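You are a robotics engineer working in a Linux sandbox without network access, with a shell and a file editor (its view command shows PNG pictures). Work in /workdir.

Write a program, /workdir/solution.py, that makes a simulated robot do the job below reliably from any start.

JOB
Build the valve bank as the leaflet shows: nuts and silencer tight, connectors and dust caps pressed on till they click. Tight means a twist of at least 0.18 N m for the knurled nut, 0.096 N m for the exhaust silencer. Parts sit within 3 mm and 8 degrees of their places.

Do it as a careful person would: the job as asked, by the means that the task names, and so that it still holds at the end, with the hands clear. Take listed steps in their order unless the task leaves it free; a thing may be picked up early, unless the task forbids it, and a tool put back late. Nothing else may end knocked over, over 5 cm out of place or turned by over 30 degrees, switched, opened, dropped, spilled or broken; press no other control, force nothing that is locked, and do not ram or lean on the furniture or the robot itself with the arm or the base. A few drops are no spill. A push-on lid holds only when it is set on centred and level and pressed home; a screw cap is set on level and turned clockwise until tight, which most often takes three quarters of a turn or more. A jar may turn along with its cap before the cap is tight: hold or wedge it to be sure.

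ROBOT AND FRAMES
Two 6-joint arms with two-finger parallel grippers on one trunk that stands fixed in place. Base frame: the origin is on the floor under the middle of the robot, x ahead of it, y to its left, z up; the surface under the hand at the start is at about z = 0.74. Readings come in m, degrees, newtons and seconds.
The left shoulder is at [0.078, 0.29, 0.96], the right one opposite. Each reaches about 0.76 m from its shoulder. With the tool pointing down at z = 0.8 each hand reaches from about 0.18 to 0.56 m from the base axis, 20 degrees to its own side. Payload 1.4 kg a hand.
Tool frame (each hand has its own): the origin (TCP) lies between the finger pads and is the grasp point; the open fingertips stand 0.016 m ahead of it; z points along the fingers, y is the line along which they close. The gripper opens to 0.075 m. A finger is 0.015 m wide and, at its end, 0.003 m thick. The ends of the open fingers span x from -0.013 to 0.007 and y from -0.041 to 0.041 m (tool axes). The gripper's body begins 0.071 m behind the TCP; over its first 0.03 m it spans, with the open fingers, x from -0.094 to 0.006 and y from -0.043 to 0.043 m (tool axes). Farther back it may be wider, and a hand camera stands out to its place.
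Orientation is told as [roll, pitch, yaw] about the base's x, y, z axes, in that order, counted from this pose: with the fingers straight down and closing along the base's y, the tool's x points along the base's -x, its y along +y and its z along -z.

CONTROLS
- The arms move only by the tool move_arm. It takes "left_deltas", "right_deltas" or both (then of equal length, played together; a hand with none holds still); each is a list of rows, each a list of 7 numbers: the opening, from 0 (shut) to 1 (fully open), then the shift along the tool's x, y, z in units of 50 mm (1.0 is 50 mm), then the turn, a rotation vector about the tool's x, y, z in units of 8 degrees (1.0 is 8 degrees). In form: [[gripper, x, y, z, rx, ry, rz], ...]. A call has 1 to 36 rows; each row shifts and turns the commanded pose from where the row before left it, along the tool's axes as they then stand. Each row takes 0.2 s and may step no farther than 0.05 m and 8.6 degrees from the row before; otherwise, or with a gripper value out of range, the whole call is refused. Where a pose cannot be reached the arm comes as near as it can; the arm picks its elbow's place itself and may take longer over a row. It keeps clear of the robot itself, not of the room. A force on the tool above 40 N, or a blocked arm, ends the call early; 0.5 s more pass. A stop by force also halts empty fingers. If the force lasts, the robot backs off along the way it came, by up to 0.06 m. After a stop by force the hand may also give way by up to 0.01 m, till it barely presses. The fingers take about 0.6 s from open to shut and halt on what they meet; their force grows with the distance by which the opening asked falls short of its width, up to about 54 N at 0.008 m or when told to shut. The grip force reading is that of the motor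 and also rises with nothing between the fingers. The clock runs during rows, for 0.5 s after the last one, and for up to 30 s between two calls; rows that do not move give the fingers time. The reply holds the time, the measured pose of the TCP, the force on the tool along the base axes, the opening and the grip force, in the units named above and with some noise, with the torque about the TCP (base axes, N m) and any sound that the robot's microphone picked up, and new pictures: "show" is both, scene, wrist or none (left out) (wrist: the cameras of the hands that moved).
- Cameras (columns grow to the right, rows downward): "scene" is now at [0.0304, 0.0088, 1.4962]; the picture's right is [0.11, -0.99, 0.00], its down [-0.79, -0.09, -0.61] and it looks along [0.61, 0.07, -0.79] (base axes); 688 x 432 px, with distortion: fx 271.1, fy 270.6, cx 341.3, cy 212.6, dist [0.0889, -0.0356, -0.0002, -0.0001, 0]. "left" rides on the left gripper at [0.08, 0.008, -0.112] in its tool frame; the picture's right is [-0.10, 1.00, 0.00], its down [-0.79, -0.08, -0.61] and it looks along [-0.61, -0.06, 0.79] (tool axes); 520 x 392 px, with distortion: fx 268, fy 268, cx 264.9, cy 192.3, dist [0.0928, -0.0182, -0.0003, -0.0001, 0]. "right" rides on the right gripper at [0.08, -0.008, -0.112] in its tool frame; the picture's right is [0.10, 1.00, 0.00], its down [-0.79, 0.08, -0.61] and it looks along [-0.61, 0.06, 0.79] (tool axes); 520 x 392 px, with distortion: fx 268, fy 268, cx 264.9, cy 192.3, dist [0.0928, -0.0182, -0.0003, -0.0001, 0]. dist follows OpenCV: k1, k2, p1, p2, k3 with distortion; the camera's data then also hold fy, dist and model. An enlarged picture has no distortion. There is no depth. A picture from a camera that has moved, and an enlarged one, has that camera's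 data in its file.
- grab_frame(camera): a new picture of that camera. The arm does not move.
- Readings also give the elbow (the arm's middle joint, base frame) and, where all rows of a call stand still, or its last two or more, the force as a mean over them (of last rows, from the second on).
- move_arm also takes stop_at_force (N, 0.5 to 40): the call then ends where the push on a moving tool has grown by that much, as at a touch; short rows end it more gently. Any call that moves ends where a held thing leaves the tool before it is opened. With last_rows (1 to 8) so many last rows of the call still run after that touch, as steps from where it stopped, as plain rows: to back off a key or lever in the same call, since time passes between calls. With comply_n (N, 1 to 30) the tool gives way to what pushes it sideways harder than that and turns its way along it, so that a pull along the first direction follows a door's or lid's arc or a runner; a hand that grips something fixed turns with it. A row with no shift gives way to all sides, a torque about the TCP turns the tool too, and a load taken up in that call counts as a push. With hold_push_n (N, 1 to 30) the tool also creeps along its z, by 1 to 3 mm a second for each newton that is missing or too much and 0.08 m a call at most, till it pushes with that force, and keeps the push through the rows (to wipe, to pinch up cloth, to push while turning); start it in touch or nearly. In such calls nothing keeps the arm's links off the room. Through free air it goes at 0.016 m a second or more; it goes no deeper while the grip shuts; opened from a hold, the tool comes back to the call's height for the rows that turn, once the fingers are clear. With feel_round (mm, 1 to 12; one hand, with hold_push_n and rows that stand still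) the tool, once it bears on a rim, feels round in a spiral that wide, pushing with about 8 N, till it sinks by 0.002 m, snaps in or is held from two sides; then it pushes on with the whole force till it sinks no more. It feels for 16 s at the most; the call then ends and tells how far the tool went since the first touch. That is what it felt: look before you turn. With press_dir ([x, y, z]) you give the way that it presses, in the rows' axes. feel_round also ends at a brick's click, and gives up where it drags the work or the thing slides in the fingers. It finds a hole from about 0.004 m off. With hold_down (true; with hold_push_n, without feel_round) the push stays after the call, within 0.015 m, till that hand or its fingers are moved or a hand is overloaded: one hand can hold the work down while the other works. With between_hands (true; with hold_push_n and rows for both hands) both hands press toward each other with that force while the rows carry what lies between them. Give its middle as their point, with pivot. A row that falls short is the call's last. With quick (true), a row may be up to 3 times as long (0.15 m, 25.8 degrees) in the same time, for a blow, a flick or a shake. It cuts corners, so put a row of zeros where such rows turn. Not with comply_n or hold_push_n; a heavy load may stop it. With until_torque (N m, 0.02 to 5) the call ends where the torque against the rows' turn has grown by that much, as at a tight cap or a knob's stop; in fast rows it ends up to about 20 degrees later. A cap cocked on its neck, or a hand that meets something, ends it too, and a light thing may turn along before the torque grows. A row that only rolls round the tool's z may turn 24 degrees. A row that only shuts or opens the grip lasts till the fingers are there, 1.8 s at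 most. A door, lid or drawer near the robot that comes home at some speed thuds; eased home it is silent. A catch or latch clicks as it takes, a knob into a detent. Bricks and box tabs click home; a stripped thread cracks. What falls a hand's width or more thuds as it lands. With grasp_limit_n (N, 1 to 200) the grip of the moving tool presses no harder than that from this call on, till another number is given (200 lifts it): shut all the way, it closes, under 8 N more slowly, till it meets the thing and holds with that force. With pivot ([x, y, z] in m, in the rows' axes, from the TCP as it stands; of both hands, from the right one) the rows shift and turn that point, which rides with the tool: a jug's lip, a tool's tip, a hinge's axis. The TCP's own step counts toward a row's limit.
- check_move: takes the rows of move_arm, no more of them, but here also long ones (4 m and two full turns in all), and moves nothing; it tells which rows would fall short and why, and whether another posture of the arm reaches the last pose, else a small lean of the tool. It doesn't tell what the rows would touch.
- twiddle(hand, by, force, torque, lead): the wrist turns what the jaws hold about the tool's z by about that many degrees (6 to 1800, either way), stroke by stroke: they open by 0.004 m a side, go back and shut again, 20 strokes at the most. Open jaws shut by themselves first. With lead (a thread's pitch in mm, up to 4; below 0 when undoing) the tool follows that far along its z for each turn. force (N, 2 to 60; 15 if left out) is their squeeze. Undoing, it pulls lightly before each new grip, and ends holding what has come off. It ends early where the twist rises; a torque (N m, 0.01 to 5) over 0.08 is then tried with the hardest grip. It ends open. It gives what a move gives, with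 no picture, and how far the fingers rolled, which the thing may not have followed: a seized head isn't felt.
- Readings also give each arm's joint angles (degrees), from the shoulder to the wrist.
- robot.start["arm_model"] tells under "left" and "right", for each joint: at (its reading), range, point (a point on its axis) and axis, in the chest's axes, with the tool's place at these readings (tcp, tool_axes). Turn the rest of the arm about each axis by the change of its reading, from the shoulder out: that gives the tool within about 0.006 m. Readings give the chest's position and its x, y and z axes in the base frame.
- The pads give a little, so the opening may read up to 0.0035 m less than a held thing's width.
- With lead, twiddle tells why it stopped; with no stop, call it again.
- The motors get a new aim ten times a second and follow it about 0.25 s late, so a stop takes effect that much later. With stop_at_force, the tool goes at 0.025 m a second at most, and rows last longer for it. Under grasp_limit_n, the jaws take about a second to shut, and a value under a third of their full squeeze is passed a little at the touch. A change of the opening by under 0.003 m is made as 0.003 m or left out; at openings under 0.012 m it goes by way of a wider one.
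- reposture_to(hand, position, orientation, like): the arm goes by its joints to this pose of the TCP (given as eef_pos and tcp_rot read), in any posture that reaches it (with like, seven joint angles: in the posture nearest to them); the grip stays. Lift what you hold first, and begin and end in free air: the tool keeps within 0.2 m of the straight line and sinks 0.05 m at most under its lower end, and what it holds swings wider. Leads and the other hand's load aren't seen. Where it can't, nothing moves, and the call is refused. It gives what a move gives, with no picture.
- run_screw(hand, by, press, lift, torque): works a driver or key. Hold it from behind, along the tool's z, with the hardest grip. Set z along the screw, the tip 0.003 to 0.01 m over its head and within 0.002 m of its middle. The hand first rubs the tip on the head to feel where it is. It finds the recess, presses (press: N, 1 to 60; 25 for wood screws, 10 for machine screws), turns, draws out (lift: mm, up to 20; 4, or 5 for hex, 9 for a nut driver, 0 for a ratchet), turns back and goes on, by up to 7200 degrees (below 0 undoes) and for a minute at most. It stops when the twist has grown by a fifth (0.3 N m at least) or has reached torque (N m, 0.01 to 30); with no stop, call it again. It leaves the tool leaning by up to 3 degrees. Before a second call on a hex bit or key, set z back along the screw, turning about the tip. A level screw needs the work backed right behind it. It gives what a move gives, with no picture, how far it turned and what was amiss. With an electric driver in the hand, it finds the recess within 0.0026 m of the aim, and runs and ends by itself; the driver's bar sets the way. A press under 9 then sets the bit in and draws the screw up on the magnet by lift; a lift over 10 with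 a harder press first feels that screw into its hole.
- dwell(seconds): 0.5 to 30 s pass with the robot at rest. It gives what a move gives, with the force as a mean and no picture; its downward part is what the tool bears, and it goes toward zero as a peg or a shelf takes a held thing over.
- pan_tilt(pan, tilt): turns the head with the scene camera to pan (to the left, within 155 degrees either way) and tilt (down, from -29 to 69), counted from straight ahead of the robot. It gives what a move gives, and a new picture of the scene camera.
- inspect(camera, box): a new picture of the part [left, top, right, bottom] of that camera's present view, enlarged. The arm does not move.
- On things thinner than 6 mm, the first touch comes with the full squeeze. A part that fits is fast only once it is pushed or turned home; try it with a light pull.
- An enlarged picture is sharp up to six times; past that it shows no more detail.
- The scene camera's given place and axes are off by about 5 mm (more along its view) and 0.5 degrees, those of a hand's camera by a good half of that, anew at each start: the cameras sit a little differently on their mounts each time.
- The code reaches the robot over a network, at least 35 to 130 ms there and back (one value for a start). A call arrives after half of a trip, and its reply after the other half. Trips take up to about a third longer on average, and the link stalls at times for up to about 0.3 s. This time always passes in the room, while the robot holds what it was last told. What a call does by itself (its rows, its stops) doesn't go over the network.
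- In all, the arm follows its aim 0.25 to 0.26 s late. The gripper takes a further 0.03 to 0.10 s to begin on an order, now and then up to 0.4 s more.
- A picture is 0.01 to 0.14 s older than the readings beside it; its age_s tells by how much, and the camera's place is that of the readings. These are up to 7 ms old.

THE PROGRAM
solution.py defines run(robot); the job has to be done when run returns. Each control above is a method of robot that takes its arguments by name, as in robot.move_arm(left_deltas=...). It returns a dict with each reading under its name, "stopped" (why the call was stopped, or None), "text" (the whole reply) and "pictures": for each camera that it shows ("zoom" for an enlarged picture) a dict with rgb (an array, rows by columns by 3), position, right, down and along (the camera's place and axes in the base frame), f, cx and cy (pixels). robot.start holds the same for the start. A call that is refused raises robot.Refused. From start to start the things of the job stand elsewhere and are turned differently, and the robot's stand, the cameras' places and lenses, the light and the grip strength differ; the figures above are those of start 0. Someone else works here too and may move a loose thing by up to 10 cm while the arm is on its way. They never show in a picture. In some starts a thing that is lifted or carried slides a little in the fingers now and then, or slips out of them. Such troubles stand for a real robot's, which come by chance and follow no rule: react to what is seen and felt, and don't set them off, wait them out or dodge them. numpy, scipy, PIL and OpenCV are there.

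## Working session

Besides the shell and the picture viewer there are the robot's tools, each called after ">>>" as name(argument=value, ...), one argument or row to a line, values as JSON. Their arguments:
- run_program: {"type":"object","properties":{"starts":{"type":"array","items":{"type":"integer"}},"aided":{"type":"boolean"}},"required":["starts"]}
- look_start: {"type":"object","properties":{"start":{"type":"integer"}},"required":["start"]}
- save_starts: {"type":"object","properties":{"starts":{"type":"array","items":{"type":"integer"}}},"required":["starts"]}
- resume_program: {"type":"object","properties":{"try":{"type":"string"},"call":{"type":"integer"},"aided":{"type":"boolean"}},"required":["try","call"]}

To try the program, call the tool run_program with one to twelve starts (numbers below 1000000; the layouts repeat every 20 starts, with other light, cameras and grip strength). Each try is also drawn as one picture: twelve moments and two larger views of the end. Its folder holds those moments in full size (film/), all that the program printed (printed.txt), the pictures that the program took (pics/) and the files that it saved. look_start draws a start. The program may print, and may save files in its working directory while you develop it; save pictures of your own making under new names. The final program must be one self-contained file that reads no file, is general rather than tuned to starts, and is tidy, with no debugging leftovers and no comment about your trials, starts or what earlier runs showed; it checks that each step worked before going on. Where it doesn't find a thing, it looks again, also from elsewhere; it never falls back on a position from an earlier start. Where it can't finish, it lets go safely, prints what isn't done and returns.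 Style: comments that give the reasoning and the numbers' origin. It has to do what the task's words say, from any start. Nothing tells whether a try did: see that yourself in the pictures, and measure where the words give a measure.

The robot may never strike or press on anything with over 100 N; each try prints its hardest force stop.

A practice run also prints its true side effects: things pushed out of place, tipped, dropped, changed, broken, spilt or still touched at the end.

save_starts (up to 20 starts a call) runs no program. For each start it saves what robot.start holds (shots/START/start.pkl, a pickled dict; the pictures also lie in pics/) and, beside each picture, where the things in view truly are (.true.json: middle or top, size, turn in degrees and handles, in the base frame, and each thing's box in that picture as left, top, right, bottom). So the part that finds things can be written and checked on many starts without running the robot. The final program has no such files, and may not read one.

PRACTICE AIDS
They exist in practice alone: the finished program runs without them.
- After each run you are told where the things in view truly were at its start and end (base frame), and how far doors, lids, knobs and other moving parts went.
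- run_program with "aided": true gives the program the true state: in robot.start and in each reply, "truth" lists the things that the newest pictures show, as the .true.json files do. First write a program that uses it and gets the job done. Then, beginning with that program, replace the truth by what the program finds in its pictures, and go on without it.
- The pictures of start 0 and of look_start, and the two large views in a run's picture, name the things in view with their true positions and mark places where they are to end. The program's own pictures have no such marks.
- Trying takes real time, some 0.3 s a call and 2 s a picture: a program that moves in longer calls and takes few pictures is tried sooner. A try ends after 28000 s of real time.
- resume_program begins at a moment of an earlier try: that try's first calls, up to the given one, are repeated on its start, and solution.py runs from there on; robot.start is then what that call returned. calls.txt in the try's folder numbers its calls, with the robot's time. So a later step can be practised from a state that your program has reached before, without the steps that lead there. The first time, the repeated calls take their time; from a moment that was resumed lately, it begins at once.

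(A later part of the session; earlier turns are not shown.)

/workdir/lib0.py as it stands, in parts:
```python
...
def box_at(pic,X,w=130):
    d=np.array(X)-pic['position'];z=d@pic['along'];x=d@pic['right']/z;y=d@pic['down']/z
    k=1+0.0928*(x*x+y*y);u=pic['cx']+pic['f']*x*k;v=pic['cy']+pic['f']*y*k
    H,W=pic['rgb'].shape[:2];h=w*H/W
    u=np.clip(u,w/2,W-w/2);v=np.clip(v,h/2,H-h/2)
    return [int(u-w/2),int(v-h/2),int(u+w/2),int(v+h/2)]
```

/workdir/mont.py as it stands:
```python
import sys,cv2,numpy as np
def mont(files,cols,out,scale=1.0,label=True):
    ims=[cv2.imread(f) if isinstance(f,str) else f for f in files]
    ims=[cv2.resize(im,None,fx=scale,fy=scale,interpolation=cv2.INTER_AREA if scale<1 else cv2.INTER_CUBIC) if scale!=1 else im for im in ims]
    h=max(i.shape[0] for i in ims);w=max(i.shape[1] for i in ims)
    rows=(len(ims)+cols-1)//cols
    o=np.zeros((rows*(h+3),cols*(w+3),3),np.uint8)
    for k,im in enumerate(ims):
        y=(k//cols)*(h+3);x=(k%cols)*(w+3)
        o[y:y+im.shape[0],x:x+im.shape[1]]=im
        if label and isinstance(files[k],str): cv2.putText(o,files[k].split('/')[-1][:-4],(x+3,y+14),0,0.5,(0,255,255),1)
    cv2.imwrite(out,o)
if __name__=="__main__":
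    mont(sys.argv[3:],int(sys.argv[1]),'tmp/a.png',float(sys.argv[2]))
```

View /workdir/tmp/a.png

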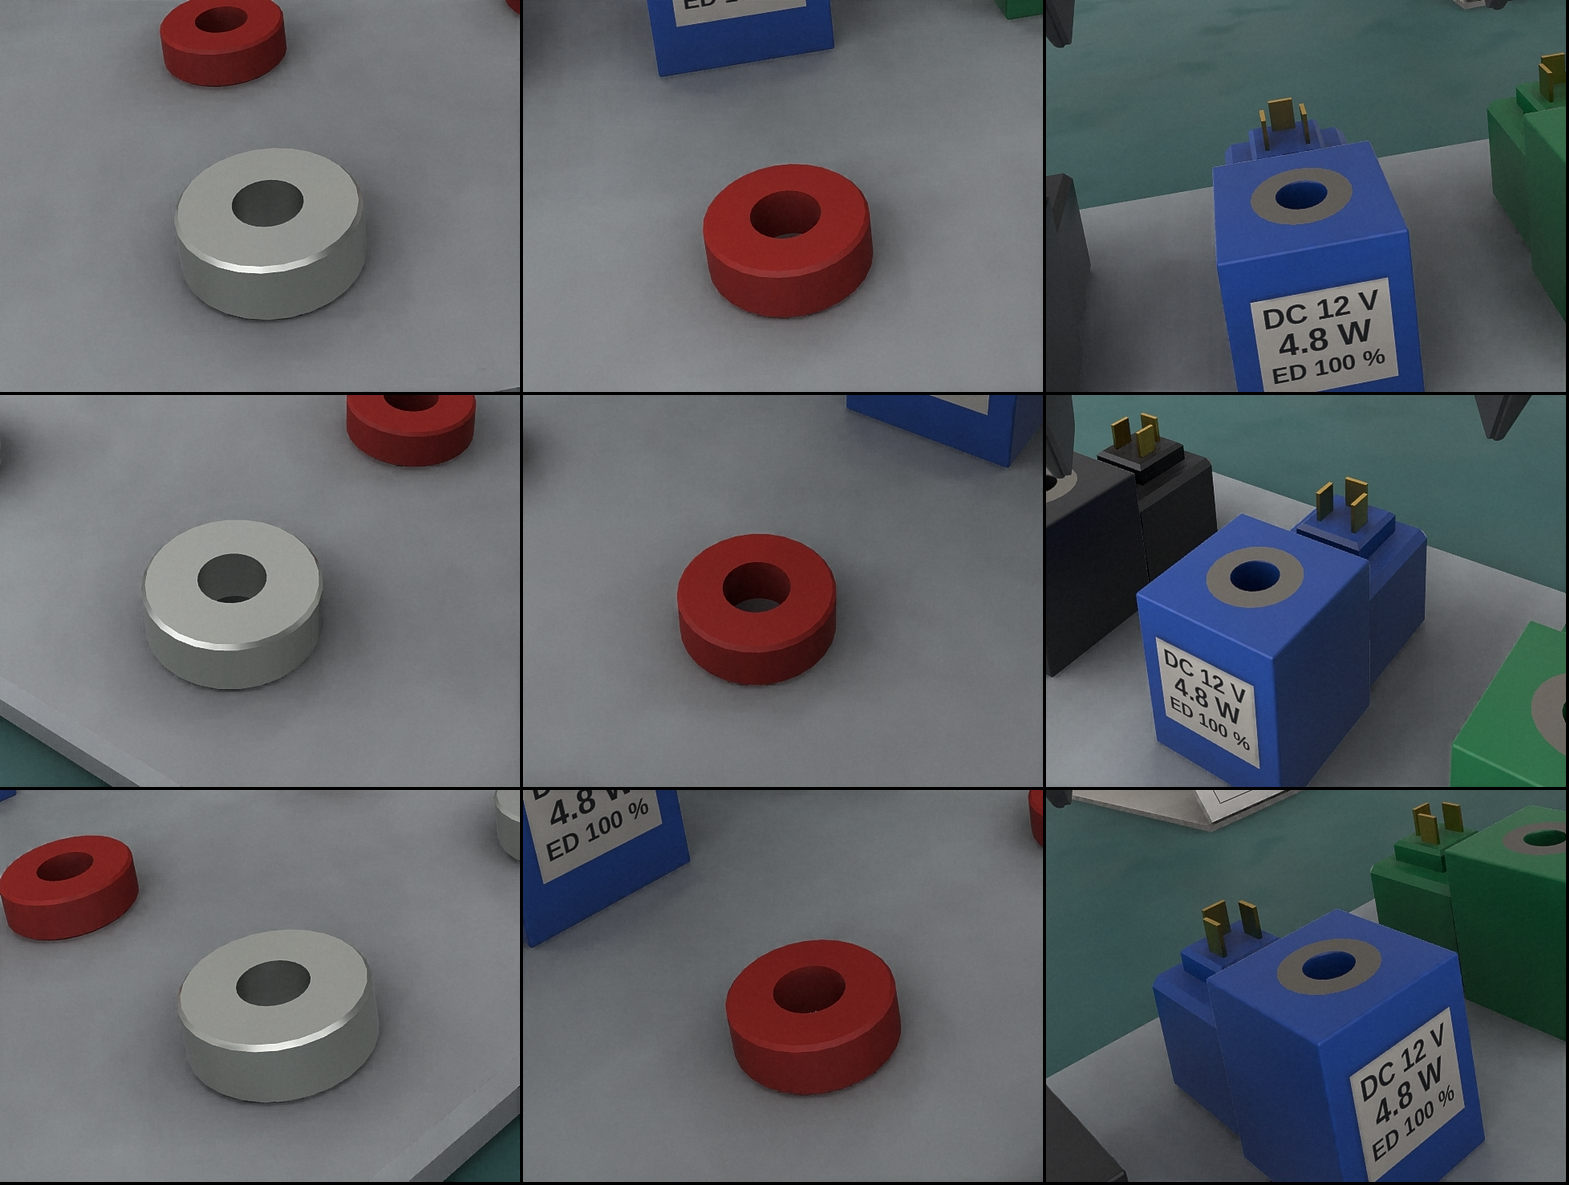

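View /workdir/tmp/b.png

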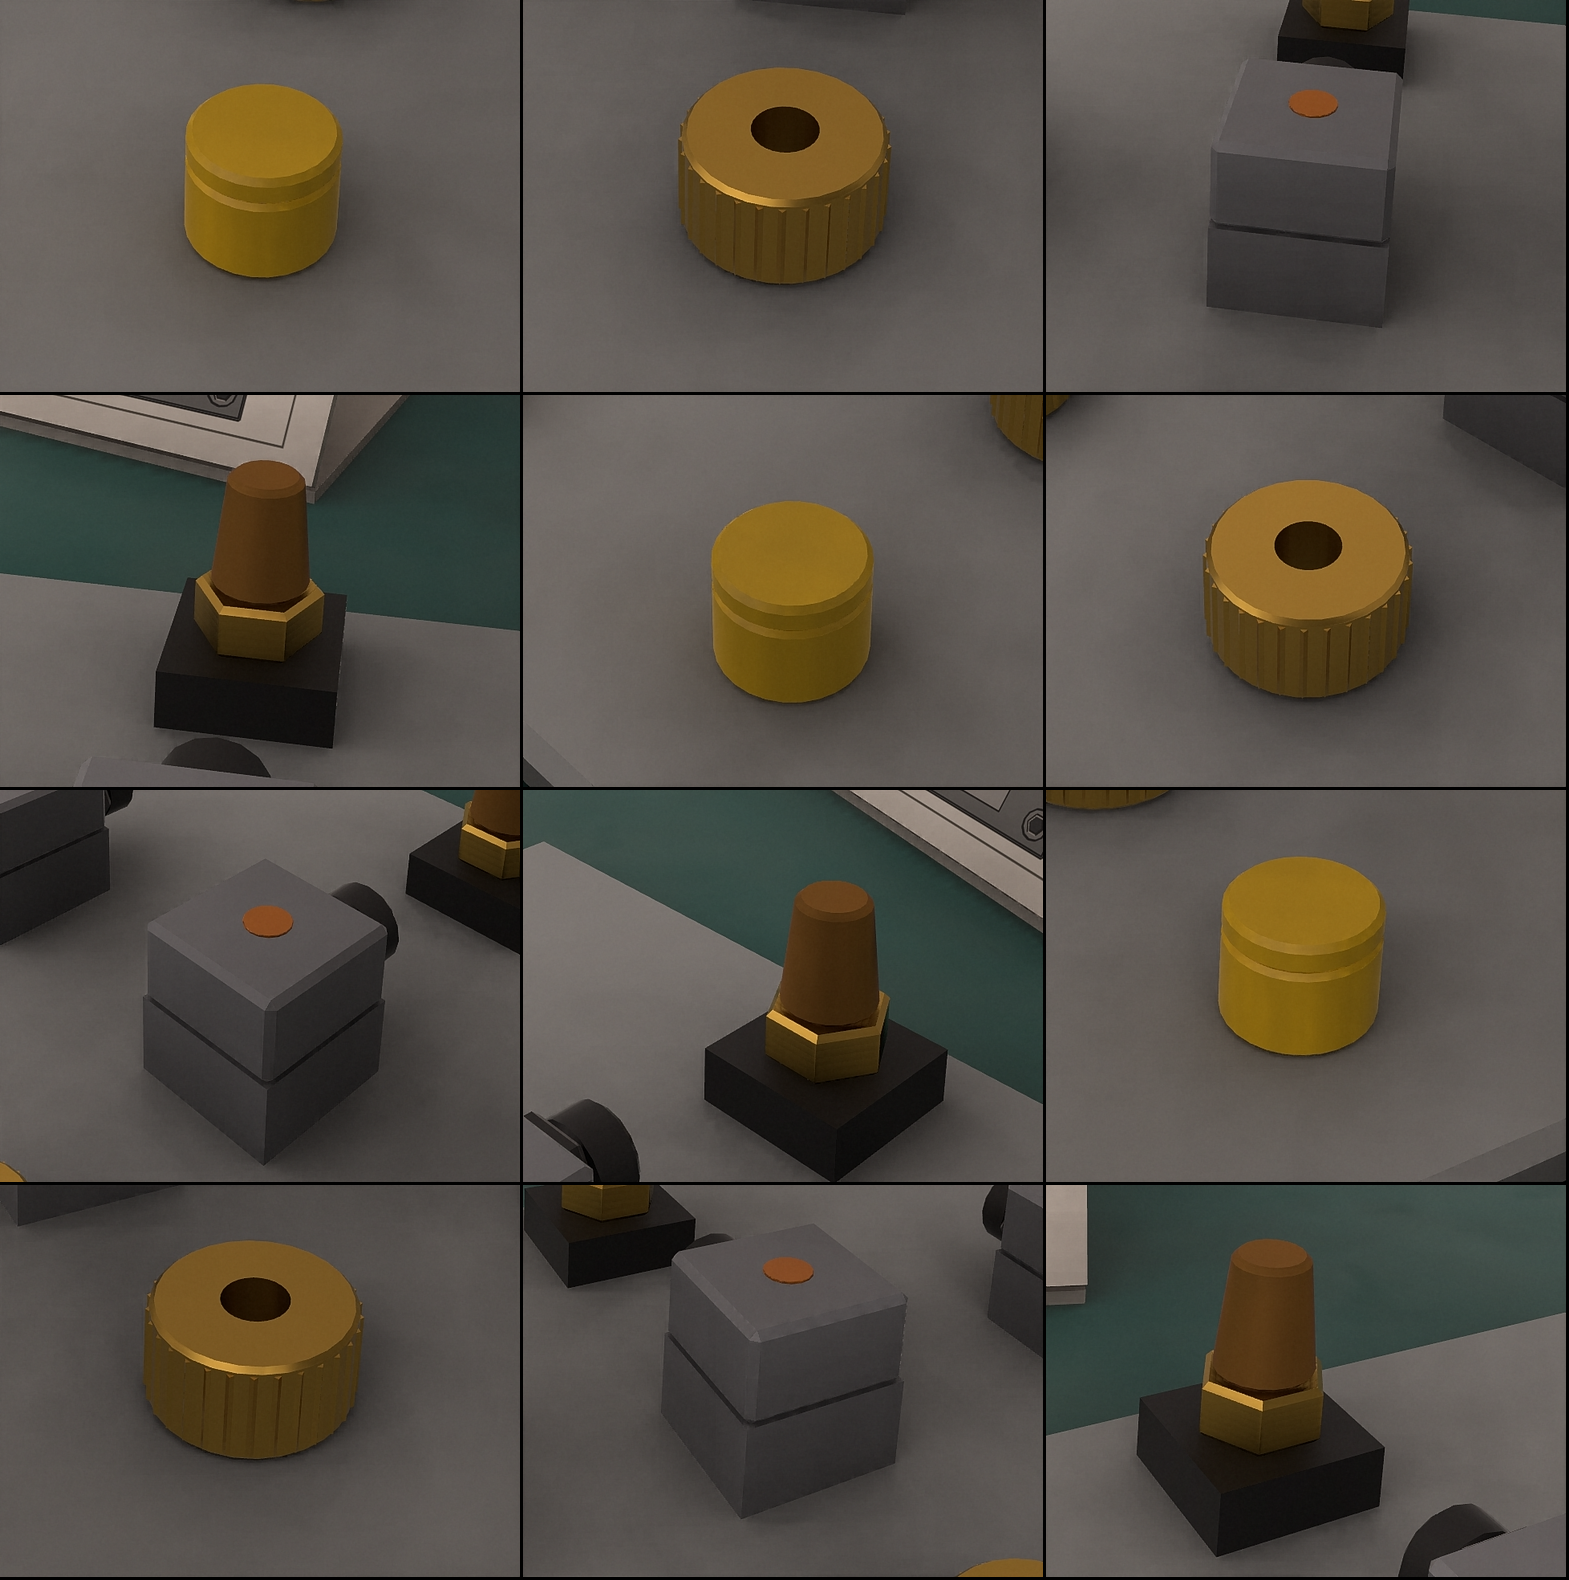

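```bash
cd /workdir; python3 -c "
import pickle,cv2
from mont import mont
L=pickle.load(open('runs/006_start2/log.pkl','rb'))
g=lambda l,s=-1:list(l[3]['pictures'].values())[0]['rgb'][::s,::s,::-1].copy()
gam=lambda im:((im/255.)**0.6*255).astype('uint8')
mont([g(L[i]) for i in (21,58,60)]+[gam(g(L[28],1)),gam(g(L[30],1)),gam(g(L[32],1)),gam(g(L[63],1))[20:412,60:580],g(L[62]),g(L[19])],3,'tmp/a.png')
"
```

```text
(no output)
```

View /workdir/tmp/a.png

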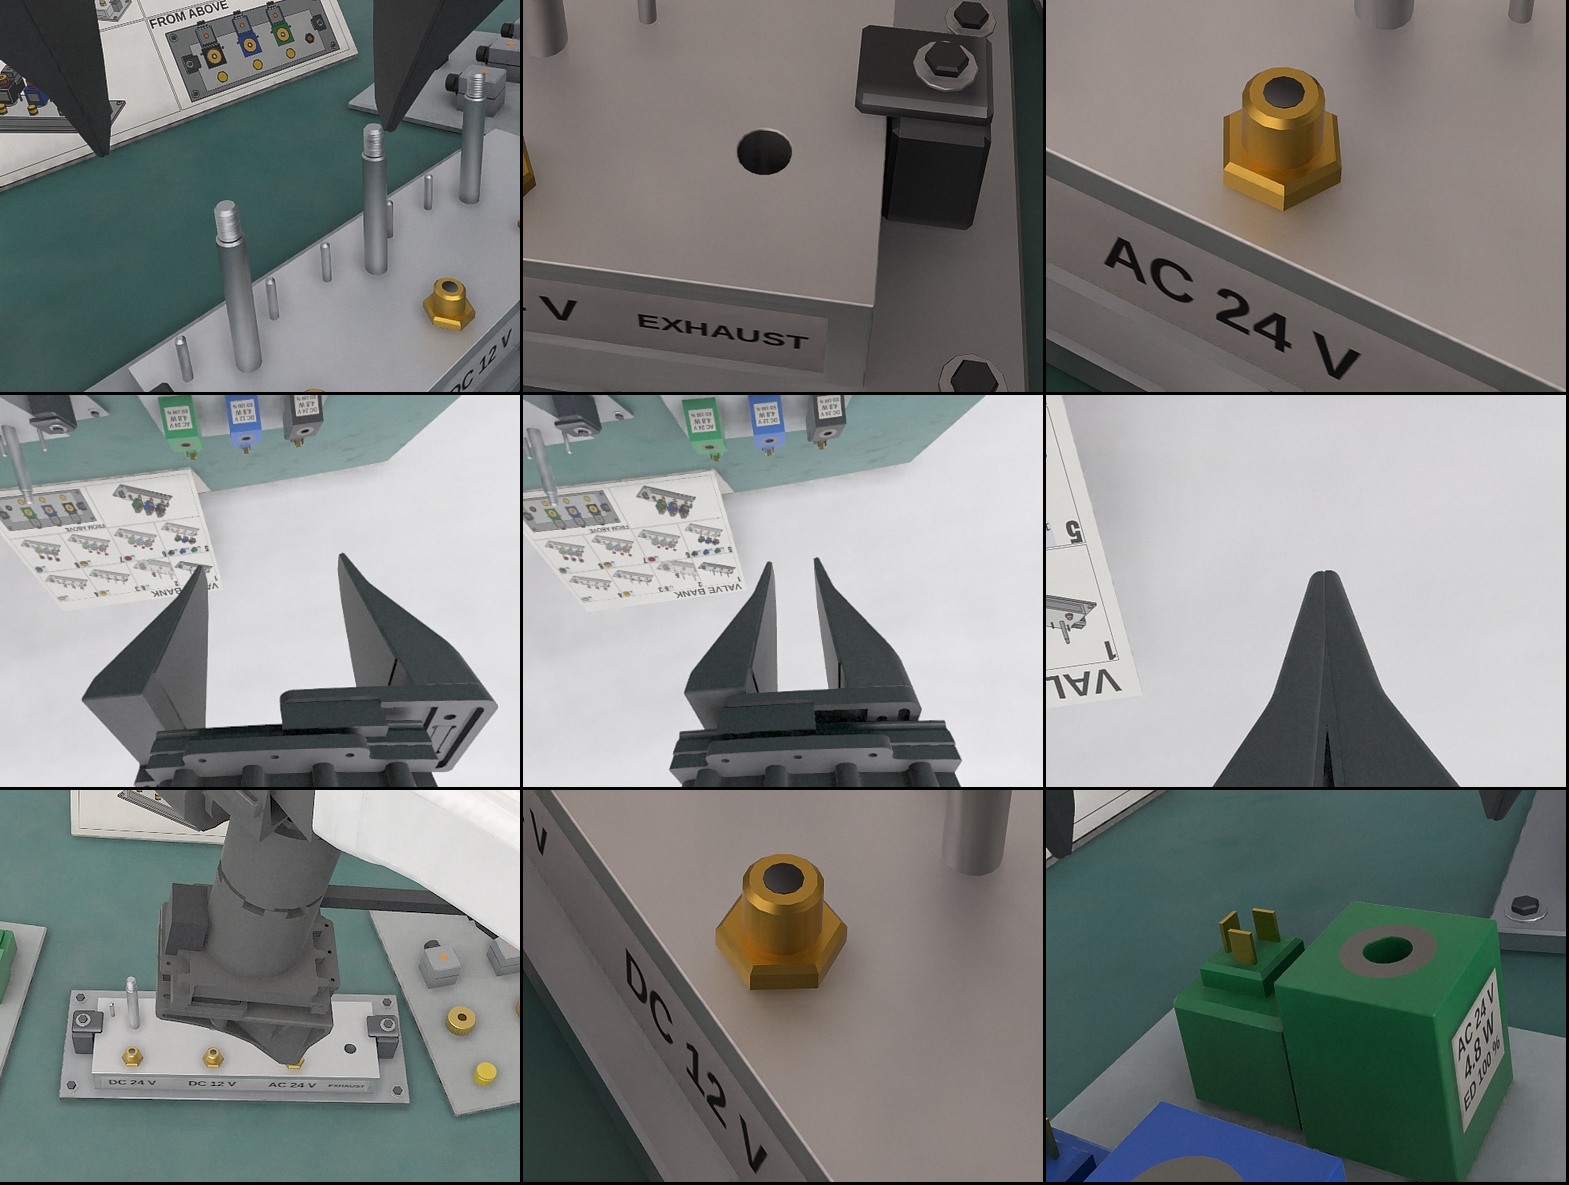

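```bash
cd /workdir; mkdir -p src; cat > src/10_geom.py <<'E'
# ---------------------------------------------------------------- poses
# Lengths are millimetres throughout; a pose is a 4 x 4 matrix.

UP = np.array([0.0, 0.0, 1.0])
TOOL_DOWN = np.diag([-1.0, 1.0, -1.0])      # tool axes at roll = pitch = yaw = 0


def unit(v):
    return v / np.linalg.norm(v, axis=-1, keepdims=True)


def turn(vector):
    """Rotation matrix of a rotation vector in radians."""
    return cv2.Rodrigues(np.asarray(vector, float))[0]


def turn_vector(rot):
    return Rotation.from_matrix(rot).as_rotvec()


def yawed(degrees):
    return turn(math.radians(degrees) * UP)


def pose(position=(0, 0, 0), rot=None):
    out = np.eye(4)
    out[:3, 3] = position
    if rot is not None:
        out[:3, :3] = rot
    return out


def inverse(a):
    return pose(-a[:3, :3].T @ a[:3, 3], a[:3, :3].T)


def carry(a, points):
    """Points of the frame a, told in a's parent frame."""
    return np.asarray(points, float) @ a[:3, :3].T + a[:3, 3]


def nudged(a, step, about=None):
    """The pose shifted by step[:3] and turned by step[3:] about a point (its origin by default)."""
    about = a[:3, 3] if about is None else np.asarray(about, float)
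    rot = turn(step[3:])
    return pose(about + rot @ (a[:3, 3] - about) + step[:3], rot @ a[:3, :3])


def gap(a, b):
    """The step that takes pose a to pose b."""
    return np.r_[b[:3, 3] - a[:3, 3], turn_vector(b[:3, :3] @ a[:3, :3].T)]


def tidy_rot(rot):
    u, _, v = np.linalg.svd(rot)
    return u @ v


def yaw_of(a):
    return math.degrees(math.atan2(a[1, 0] - a[0, 1], a[0, 0] + a[1, 1]))


def lean_of(a):
    """Degrees between the pose's z and the vertical."""
    return math.degrees(math.acos(np.clip(a[2, 2], -1, 1)))


def wrapped(degrees, period=360.0):
    return (degrees + period / 2) % period - period / 2


E
cat > src/20_shape.py <<'E'
# ---------------------------------------------------------------- shapes

class Shape:
    """A rigid thing as a camera sees it: points on its edges, and convex solids that hide them."""

    def __init__(self, step=1.0):
        self.step = step                    # spacing of the edge points
        self.points = np.zeros((0, 3))
        self.tangents = np.zeros((0, 3))
        self.cones = []                     # x, y, r0, z0, r1, z1: their outline depends on the view
        self.solids = []                    # (planes, centre, radius)

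    def _edge(self, points, tangents):
        self.points = np.vstack([self.points, points])
        self.tangents = np.vstack([self.tangents, tangents])

    def line(self, a, b):
        a, b = np.array(a, float), np.array(b, float)
        count = int(np.linalg.norm(b - a) / self.step - 0.63)      # keep off the corners
        if count > 0:
            share = (np.arange(count) + 1.0) / (count + 1)
            self._edge(a + share[:, None] * (b - a), np.tile(unit(b - a), (count, 1)))
        return self

    def loop(self, corners):
        for a, b in zip(corners, np.roll(corners, -1, axis=0)):
            self.line(a, b)
        return self

    def circle(self, r, z, x=0.0, y=0.0):
        angle = np.linspace(0, 2 * np.pi, max(12, int(2 * np.pi * r / self.step + 0.37)), endpoint=False)
        c, s = np.cos(angle), np.sin(angle)
        self._edge(np.c_[x + r * c, y + r * s, z + 0 * c], np.c_[-s, c, 0 * c])
        return self

    def solid(self, corners):
        """The convex hull of the corners hides what lies behind it."""
        corners = np.array(corners, float)
        planes = np.unique(ConvexHull(corners).equations.round(5), axis=0)
        centre = (corners.min(axis=0) + corners.max(axis=0)) / 2
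        self.solids.append((planes, centre, np.linalg.norm(corners - centre, axis=1).max()))
        return self

    def prism(self, sides, levels, x=0.0, y=0.0, foot=True):
        """Upright prism. sides: (direction in degrees, distance); levels: (z, inset), for chamfers."""
        angle, reach = np.array(sides, float).T
        normals = np.c_[np.cos(np.radians(angle)), np.sin(np.radians(angle))]
        pairs = np.stack([normals, np.roll(normals, -1, axis=0)], axis=1)
        loops = []
        for z, inset in levels:
            corners = np.linalg.solve(pairs, np.c_[reach, np.roll(reach, -1)][..., None] - inset)[..., 0]
            loops.append(np.c_[corners + (x, y), np.full(len(corners), z)])
        for corners in loops[0 if foot else 1:]:
            self.loop(corners)
        for lower, upper in zip(loops, loops[1:]):
            for a, b in zip(lower, upper):
                self.line(a, b)
        return self.solid(np.vstack(loops))

    def box(self, x0, x1, y0, y1, z0, z1, chamfer=0.0, foot=True):
        levels = [(z0, 0), (z1 - chamfer, 0), (z1, chamfer)] if chamfer else [(z0, 0), (z1, 0)]
        return self.prism([(0, x1), (90, y1), (180, -x0), (270, -y0)], levels, foot=foot)

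    def lathe(self, profile, x=0.0, y=0.0, foot=True):
        """Upright turned body with a convex profile of (r, z), from the bottom up."""
        for r, z in profile[0 if foot else 1:]:
            self.circle(r, z, x, y)
        self.cones += [(x, y, *a, *b) for a, b in zip(profile, profile[1:]) if b[1] - a[1] > 2]
        angle = np.radians(np.arange(0, 360, 18))
        return self.solid([(x + r * math.cos(a), y + r * math.sin(a), z) for r, z in profile for a in angle])

    def add(self, other, at):
        """Take in another shape; its turned bodies keep their outline only if it stands upright."""
        self._edge(carry(at, other.points), other.tangents @ at[:3, :3].T)
        if at[2, 2] > 0.999:
            for x, y, r0, z0, r1, z1 in other.cones:
                x, y, z = carry(at, (x, y, 0))
                self.cones.append((x, y, r0, z0 + z, r1, z1 + z))
        for planes, centre, radius in other.solids:
            normals = planes[:, :3] @ at[:3, :3].T
            self.solids.append((np.c_[normals, planes[:, 3] - normals @ at[:3, 3]], carry(at, centre), radius))
        return self

    def edges(self, eye):
        """All edge points and their tangents for an eye at this place, hidden or not."""
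        points, tangents = [self.points], [self.tangents]
        for x, y, r0, z0, r1, z1 in self.cones:
            radius_at_eye = r0 + (r1 - r0) * (eye[2] - z0) / (z1 - z0)
            spread = math.acos(np.clip(radius_at_eye / max(math.hypot(eye[0] - x, eye[1] - y), 1e-6), -1, 1))
            count = max(1, int((z1 - z0) / self.step - 0.63))
            share = (np.arange(count)[:, None] + 1.0) / (count + 1)
            for angle in math.atan2(eye[1] - y, eye[0] - x) + np.array([spread, -spread]):
                a, b = (np.array([x + r * math.cos(angle), y + r * math.sin(angle), z]) for r, z in ((r0, z0), (r1, z1)))
                points.append(a + share * (b - a))
                tangents.append(np.tile(unit(b - a), (count, 1)))
        return np.vstack(points), np.vstack(tangents)

    def hides(self, points, eye, grow=-0.12):
        """Which points lie behind a solid. Solids are shrunk a little, so as not to hide their own edges."""
        hidden = np.zeros(len(points), bool)
        rays = unit(eye - points)
        for planes, centre, radius in self.solids:
            along = ((centre - points) * rays).sum(axis=1)
            miss = ((centre - points) ** 2).sum(axis=1) - along ** 2
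            near = np.flatnonzero(~hidden & (miss < (radius + abs(grow)) ** 2) & (along > -radius))
            if len(near):
                outside = points[near] @ planes[:, :3].T + planes[:, 3] - grow
                rate = rays[near] @ planes[:, :3].T
                cross = -outside / np.where(np.abs(rate) < 1e-9, 1e-9, rate)
                enter = np.where(rate <= -1e-9, cross, 0).max(axis=1)
                leave = np.where(rate > -1e-9, cross, np.inf).min(axis=1)
                hidden[near] = (leave > np.maximum(enter, 0)) & (enter < np.linalg.norm(eye - points[near], axis=1))
        return hidden


def hexagon(across_flats, start=0):
    return [(start + 60 * k, across_flats / 2) for k in range(6)]


def square(side):
    return [(90 * k, side / 2) for k in range(4)]


E
cat > src/40_fit.py <<'E'
# ---------------------------------------------------------------- fitting shapes to pictures

class Picture:
    """One picture with its lens. Points are told in the camera's frame (right, down, along)."""

    def __init__(self, data):
        self.rgb = np.ascontiguousarray(data["rgb"], np.uint8)
        self.height, self.width = self.rgb.shape[:2]
        self.focal = np.array([data["f"], data.get("fy", data["f"])], float)
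        self.centre = np.array([data["cx"], data["cy"]], float)
        self.k1, self.k2 = data["dist"][:2] if "dist" in data else (0.0, 0.0)
        self.camera = pose(1000 * np.array(data["position"]),
                           tidy_rot(np.array([data["right"], data["down"], data["along"]]).T))
        self.smooth = cv2.GaussianBlur(self.rgb.astype(np.float32), (0, 0), 0.7)
        # Most pixels lie on plain surfaces, so the median gradient is the grain's.
        self.grain = float(np.median(self._contrast(self.smooth[::3, 2:] - self.smooth[::3, :-2], self.smooth[::3, 1:-1])))

    @staticmethod
    def _contrast(difference, level):
        """Colour difference, raised in the dark, where an edge of the same contrast is fainter."""
        return np.linalg.norm(difference, axis=-1) / np.sqrt(level.mean(axis=-1) + 20) * 10

    def pixels(self, points):
        flat = points[..., :2] / np.maximum(points[..., 2:], 1e-6)
        r2 = np.minimum((flat ** 2).sum(axis=-1, keepdims=True), 4.0)
        return flat * (1 + self.k1 * r2 + self.k2 * r2 ** 2) * self.focal + self.centre

    def rays(self, pixels):
        bent = (np.asarray(pixels, float) - self.centre) / self.focal
        flat = bent
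        for _ in range(6):
            r2 = (flat ** 2).sum(axis=-1, keepdims=True)
            flat = bent / (1 + self.k1 * r2 + self.k2 * r2 ** 2)
        return np.concatenate([flat, np.ones_like(flat[..., :1])], axis=-1)

    def inside(self, pixels, margin=3):
        return ((pixels > margin) & (pixels < (self.width - 1 - margin, self.height - 1 - margin))).all(axis=-1)

    def colours(self, pixels):
        pixels = np.asarray(pixels, np.float32)
        flat = pixels.reshape(len(pixels), -1, 2)
        out = cv2.remap(self.smooth, flat, None, cv2.INTER_LINEAR, borderMode=cv2.BORDER_REPLICATE)
        return out.reshape(pixels.shape[:-1] + (3,))

    def profiles(self, pixels, normals, reach):
        """Edge strength across each pixel's edge, from -reach to reach, averaged over 5 px along it."""
        across = np.arange(-reach - 1, reach + 2)[None, :, None] * normals[:, None]
        along = (normals[:, ::-1] * (-1, 1))[:, None]
        colour = sum(self.colours(pixels[:, None] + across + k * along) for k in (-2, -1, 0, 1, 2)) / 5
        return self._contrast(colour[:, 2:] - colour[:, :-2], colour[:, 1:-1])

    def nearest_edges(self, pixels, normals, reach):
        """Distance from each pixel to the likeliest edge along its normal, and that edge's weight."""
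        strength = self.profiles(pixels, normals, reach + 1)
        before, here, after = strength[:, :-2], strength[:, 1:-1], strength[:, 2:]
        floor = 1.2 * self.grain + 1.5
        weight = np.where((here >= before) & (here > after) & (here > floor), 1 - (floor / np.maximum(here, floor)) ** 0.7, 0)
        offset = np.arange(-reach, reach + 1) + 0.5 * (after - before) / np.maximum(2 * here - before - after, 1e-6)
        best = np.argmax(weight * np.exp(-1.5 * np.minimum(offset / reach, 3) ** 2), axis=1)
        rows = np.arange(len(best))
        return np.clip(offset[rows, best], -reach - 1, reach + 1), weight[rows, best]


def visible_edges(picture, shape, at, blockers=()):
    """Indices of the shape's edge points that this picture shows, with all points and tangents.

    at is the shape's pose in the camera's frame; blockers are (shape, pose, margin) in front of it.
    """
    eye = inverse(at)[:3, 3]
    points, tangents = shape.edges(eye)
    seen = carry(at, points)
    steep = np.linalg.norm(np.cross(unit(points - eye), tangents), axis=1) > 0.25     # not seen end on
    index = np.flatnonzero((seen[:, 2] > 30) & picture.inside(picture.pixels(seen)) & steep)
    for other, other_at, margin in blockers:
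        back = inverse(other_at)
        index = index[~other.hides(carry(back, seen[index]), back[:3, 3], margin)]
    return index[~shape.hides(points[index], eye)], points, tangents


def edge_normals(picture, at, points, tangents):
    pixels = picture.pixels(carry(at, points))
    along = unit(picture.pixels(carry(at, points + 0.05 * tangents)) - pixels)
    return pixels, along[:, ::-1] * (1, -1)


def slide_onto(picture, shape, at, reach, blockers=(), about=(0, 0, 0)):
    """Turn the view so that the shape's edges best cover the picture's, trying all shifts up to reach mm."""
    index, points, tangents = visible_edges(picture, shape, at, blockers)
    if len(index) < 10:
        return at
    index = index[::max(1, len(index) // 500)]
    pixels, normals = edge_normals(picture, at, points[index], tangents[index])
    middle = carry(at, about)
    reach_px = reach * picture.focal[0] / middle[2]
    shrink = max(1.0, reach_px / 20)         # search on a coarser picture when the way is long
    small = cv2.resize(picture.smooth, None, fx=1 / shrink, fy=1 / shrink, interpolation=cv2.INTER_AREA)
    gx, gy = (cv2.Sobel(small, cv2.CV_32F, *order, scale=0.25) for order in ((1, 0), (0, 1)))
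    span = int(reach_px / shrink) + 1
    spots = np.round((pixels + 0.5) / shrink - 0.5).astype(int)
    sector = np.round(np.arctan2(normals[:, 1], normals[:, 0]) / np.pi * 8).astype(int) % 8
    score = np.zeros((2 * span + 1,) * 2, np.float32)
    for k in np.unique(sector):
        c, s = math.cos(k * np.pi / 8), math.sin(k * np.pi / 8)
        # An edge counts only as far as it runs the right way, and a strong one little more than a weak one.
        match = picture._contrast(c * gx + s * gy, small) - picture._contrast(c * gy - s * gx, small)
        match = np.tanh(np.maximum(match, 0) / (2 * picture.grain + 8)).astype(np.float32)
        match = np.pad(cv2.GaussianBlur(match, (0, 0), 1.0), (span, span + 1))
        for u, v in spots[sector == k]:
            score += match[v:v + 2 * span + 1, u:u + 2 * span + 1]
    v, u = np.unravel_index(np.argmax(score), score.shape)
    anchor = np.median(pixels, axis=0)
    a, b = unit(picture.rays([anchor, anchor + (np.array([u, v]) - span) * shrink]))
    return nudged(at, np.r_[0, 0, 0, np.cross(a, b)], (0, 0, 0))


class Fit:
    """A fitted pose, its covariance (steps in the camera's frame) and the share of edge points found."""

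    def __init__(self, at, covariance, share, count):
        self.at, self.covariance, self.share, self.count = at, covariance, share, count


def spread(shift, degrees, axes=None):
    """Inverse covariance of a pose from its standard errors along and about the given axes."""
    weights = np.diag(1 / np.r_[np.broadcast_to(shift, 3), np.radians(np.broadcast_to(degrees, 3))] ** 2)
    both = np.kron(np.eye(2), np.eye(3) if axes is None else axes)
    return both @ weights @ both.T


def fit_shape(pictures, shape, start, prior, trust, blockers=(), reaches=(6, 4, 3, 2, 2)):
    """Pose of a shape in the frame of the camera that took all the pictures.

    The pose is drawn toward prior with the inverse covariance trust. Each round matches the edge
    points to edges within a reach (px), then solves with outliers weighted down.
    """
    at = start
    normal_matrix, found, total = trust, 0, 0
    for reach in reaches:
        matches = []
        for picture in pictures:
            index, points, tangents = visible_edges(picture, shape, at, blockers)
            if len(index):
                pixels, normals = edge_normals(picture, at, points[index], tangents[index])
                offset, weight = picture.nearest_edges(pixels, normals, reach)
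                matches.append((picture, points[index], normals, pixels + offset[:, None] * normals, weight))
        for _ in range(3):
            normal_matrix, pull, found, total = trust.copy(), trust @ gap(at, prior), 0, 0
            for picture, points, normals, targets, weight in matches:
                seen = carry(at, points)
                pixels = picture.pixels(seen)
                error = ((targets - pixels) * normals).sum(axis=1)
                slope = np.stack([((picture.pixels(seen + 0.01 * e) - pixels) * normals).sum(axis=1) / 0.01
                                  for e in np.eye(3)], axis=1)
                jacobian = np.c_[slope, np.cross(seen - at[:3, 3], slope)]
                # An edge is good to 0.3 px and the model to 0.06 mm; neighbours share their errors,
                # so some eight points count as one.
                variance = 0.3 ** 2 + (0.06 * picture.focal[0] / seen[:, 2]) ** 2
                w = weight / (1 + error ** 2 / (variance + (reach / 4) ** 2)) ** 2 / variance / 8
                normal_matrix += jacobian.T @ (w[:, None] * jacobian)
                pull += jacobian.T @ (w * error)
                found += np.count_nonzero((weight > 0.1) & (error ** 2 < 6 * variance))
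                total += len(error)
            at = nudged(at, np.linalg.solve(normal_matrix, pull))
    return Fit(at, np.linalg.inv(normal_matrix), found / max(total, 1), total)


E
cat > dev.py <<'E'
import math,pickle,json,glob,sys,time
import numpy as np,cv2
from scipy.spatial import ConvexHull
from scipy.spatial.transform import Rotation
for _f in ('10_geom','20_shape','40_fit'): exec(compile(open(f'/workdir/src/{_f}.py').read(),_f,'exec'))
from mont import mont
np.set_printoptions(suppress=True,precision=2,linewidth=180)
def load(f):
    j=json.load(open(f[:-4]+'.json'));j['rgb']=cv2.imread(f)[...,::-1];return Picture(j)
def overlay(pic,items,s=2,flip=True,gam=0.7,blockers=()):
    im=cv2.resize(((pic.rgb[...,::-1]/255.)**gam*255).astype(np.uint8),None,fx=s,fy=s,interpolation=cv2.INTER_CUBIC)
    for shape,at in items:
        idx,P,T=visible_edges(pic,shape,at,blockers)
        if not len(idx): continue
        px,n=edge_normals(pic,at,P[idx],T[idx]);o,w=pic.nearest_edges(px,n,2)
        for p,oo,ww in zip(px,o,w):
            cv2.circle(im,tuple(np.round(((p+.5)*s-.5)*8).astype(int)),7,(0,255,0) if ww>0.1 and abs(oo)<1 else (255,0,255),-1,cv2.LINE_AA,3)
    return im[::-1,::-1].copy() if flip else im
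E
cat > pmodel.py <<'E'
from dev import *
D=dict(px0=-60,px1=60,py0=-180,py1=140,pz=-30,tz=-34,bx0=-51.3,bx1=30,by0=-148,by1=108,bch=0.4,sp=72,nx=-37,nz=15,nr=5,nch=1,nh=2.6,hex=15,hexz=5,hch=0.8,
 top=71.3,sz=59,tr=4.8,tch=0.6,thr=3.9,thch=0.8,pinx=10.5,piny=20.8,pinz=20.5,pinr=2,hx=-21.6,hy=-124.2,hr=4.5,bolt=10,boltr=7,boltz=-29,bhex=8,bhz=-25.7,
 sp_r=14,sp_h=9,sp_c=0.7,sp_i=5.2, ri_r=12.5,ri_h=8,ri_c=0.6,ri_i=5.2, nu_r=12.7,nu_h=13,nu_c=0.7,nu_i=4.1,
 ca_r=9,ca_h=14,ca_c=0.7,ca_g0=9.3,ca_g1=10.7,
 co_w=18,co_f=-18,co_b=18,co_h=44,co_c=0.4,co_i=5.2,co_d=10,co_lw=13,co_l0=12,co_l1=33,co_rw=15,co_rb=52,co_rh=30,co_rc=1.5,co_bx=36,co_bw=10,co_bh=36,co_bc=1,bl_y=5,bl_x=-2,bl_w=3,bl_t=0.5,bl_h=45,bl_x2=6,
 cn_w=14,cn_z=15,cn_w2=14,cn_h=30,cn_c=1.2,cn_d=3.5,cn_dz=30.3,
 si_hex=17,si_h=7,si_c=0.8,si_r0=7.3,si_z0=8,si_r1=5.5,si_z1=25,si_c1=1,ho_w=14,ho_h=10,
 ml_x0=-90,ml_x1=130,ml_y=100,mr_x0=-90,mr_x1=150,mr_y=100,m_c=1.5,m_h=8)
def manifold(D,step=2.0):
    g=type('G',(),D);s=Shape(step)
    s.box(g.px0,g.px1,g.py0,g.py1,g.tz,g.pz,foot=False)
    s.box(g.bx0,g.bx1,g.by0,g.by1,g.pz,0,foot=False)
    s.circle(g.hr,0,g.hx,g.hy)
    for y in (g.sp,0,-g.sp):
        s.lathe([(g.tr,0),(g.tr,g.sz-g.tch)],0,y)
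        s.lathe([(g.thr,g.sz),(g.thr,g.top-g.thch),(g.thr-g.thch,g.top)],0,y,foot=False)
        for k in (1,-1): s.lathe([(g.pinr,0),(g.pinr,g.pinz-1)],g.pinx,y+k*g.piny,foot=False)
        s.prism(hexagon(g.hex),[(0,0),(g.hexz-g.hch,0),(g.hexz,g.hch)],g.nx,y)
        s.lathe([(g.nr,g.hexz),(g.nr,g.nz-g.nch),(g.nr-g.nch,g.nz)],g.nx,y,foot=False).circle(g.nh,g.nz,g.nx,y)
    for x in (g.px0+g.bolt,g.px1-g.bolt):
        for y in (g.py0+g.bolt,g.py1-g.bolt): s.prism(hexagon(g.bhex),[(g.boltz,0),(g.bhz,0)],x,y)
    for y0,y1 in ((-172,-140),(100,132)):
        s.solid([(x,y,z) for x in(-15,15) for y in (y0,y1) for z in (-1,12)])
    for y0,y1 in ((-172,-148),(108,132)):
        s.solid([(x,y,z) for x in(-15,15) for y in (y0,y1) for z in (-30,0)])
    return s
def disc(D,k,step=0.6):
    r,h,c,i=(D[k+'_'+n] for n in 'rhci')
    return Shape(step).lathe([(r,0),(r,h-c),(r-c,h)]).circle(i,h)
def cap(D,step=0.5):
    g=type('G',(),D)
    return Shape(step).lathe([(g.ca_r,0),(g.ca_r,g.ca_h-g.ca_c),(g.ca_r-g.ca_c,g.ca_h)]).circle(g.ca_r,g.ca_g0).circle(g.ca_r,g.ca_g1)
def coil(D,step=1.0):
    g=type('G',(),D);s=Shape(step)
    s.box(g.co_f,g.co_b,-g.co_w,g.co_w,0,g.co_h).circle(g.co_i,g.co_h).circle(g.co_d,g.co_h)
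    s.loop(np.array([(g.co_f,y,z) for y,z in((g.co_lw,g.co_l0),(g.co_lw,g.co_l1),(-g.co_lw,g.co_l1),(-g.co_lw,g.co_l0))]))
    s.box(g.co_b-2,g.co_rb,-g.co_rw,g.co_rw,0,g.co_rh,g.co_rc)
    s.box(g.co_bx-g.co_bw,g.co_bx+g.co_bw,-g.co_bw,g.co_bw,g.co_rh,g.co_bh,g.co_bc)
    for k in (1,-1): s.box(g.co_bx+g.bl_x-g.bl_w,g.co_bx+g.bl_x+g.bl_w,k*g.bl_y-g.bl_t,k*g.bl_y+g.bl_t,g.co_bh,g.bl_h)
    s.box(g.co_bx+g.bl_x2-g.bl_t,g.co_bx+g.bl_x2+g.bl_t,-g.bl_w,g.bl_w,g.co_bh,g.bl_h)
    return s
def conn(D,step=0.8):
    g=type('G',(),D);s=Shape(step)
    s.prism(square(2*g.cn_w),[(0,0),(g.cn_z,0)])
    a,c=g.cn_w2,g.cn_c
    oc=[(45*k,a if k%2==0 else (2*a-c)/2**.5) for k in range(8)]
    s.prism(oc,[(g.cn_z+c,0),(g.cn_h-c,0)])
    s.loop(np.array([(x*(a-c),y*(a-c),g.cn_h) for x,y in((1,1),(-1,1),(-1,-1),(1,-1))])).solid([(x*(a-c),y*(a-c),z) for x,y in((1,1),(-1,1),(-1,-1),(1,-1)) for z in (g.cn_z,g.cn_h)])
    s.circle(g.cn_d,g.cn_dz)
    return s
def sil(D,step=0.5,holder=True):
    g=type('G',(),D);s=Shape(step)
    s.prism(hexagon(g.si_hex),[(0,0),(g.si_h-g.si_c,0),(g.si_h,g.si_c)])
    s.lathe([(g.si_r0,g.si_z0),(g.si_r1,g.si_z1-g.si_c1),(g.si_r1-g.si_c1,g.si_z1)])
    if holder: s.box(-g.ho_w,g.ho_w,-g.ho_w,g.ho_w,-g.ho_h,0)
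    return s
E
cat > t4.py <<'E'
from pmodel import *
L=pickle.load(open('runs/006_start2/log.pkl','rb'))
P=lambda i:Picture(list(L[i][3]['pictures'].values())[0])
M=manifold(D);W=pose([490,-10,774])
ims=[]
for i in (20,22,24,26,57,59,61):
    p,z=P(i),P(i+1);at=inverse(p.camera)@W;t=time.time()
    a=slide_onto(p,M,at,25)
    f=fit_shape([p],M,a,at,spread(10,4),reaches=(10,10,8,6,4,3,2))
    f=fit_shape([p,z],M,f.at,at,spread(10,4))
    print(i,f.share,f.count,gap(p.camera,W@inverse(f.at))*[1,1,1,57.3,57.3,57.3],time.time()-t)
    ims+=[overlay(p,[(M,f.at)],1.5),overlay(z,[(M,f.at)],1.5)]
mont(ims[:2]+ims[10:12],2,'tmp/a.png')
E
python3 t4.py
```

```text
20 0.5834549878345499 2055 [-12.93  -2.75  -6.6    0.45  -5.12  -2.89] 0.3239426612854004
22 0.5269097222222222 1152 [-11.49  -2.38  -5.67  -0.28  -3.22  -3.32] 0.17040657997131348
24 0.4940047961630695 834 [-9.95  0.62 -8.01 -1.02 -4.9  -3.14] 0.14794564247131348
26 0.6574318381706244 2274 [-15.31  -5.49  -7.69  -0.33  -4.08  -3.48] 0.3587617874145508
57 0.6494082840236687 1352 [-0.58 -6.87  3.61 -0.37  2.41  1.88] 0.27422475814819336
59 0.5970802919708029 1370 [-0.32 -7.97  1.71 -1.1   2.17  1.81] 0.274977445602417
61 0.6068965517241379 1305 [ 0.57 -9.35 -1.9  -0.98  1.    2.09] 0.24961471557617188
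```

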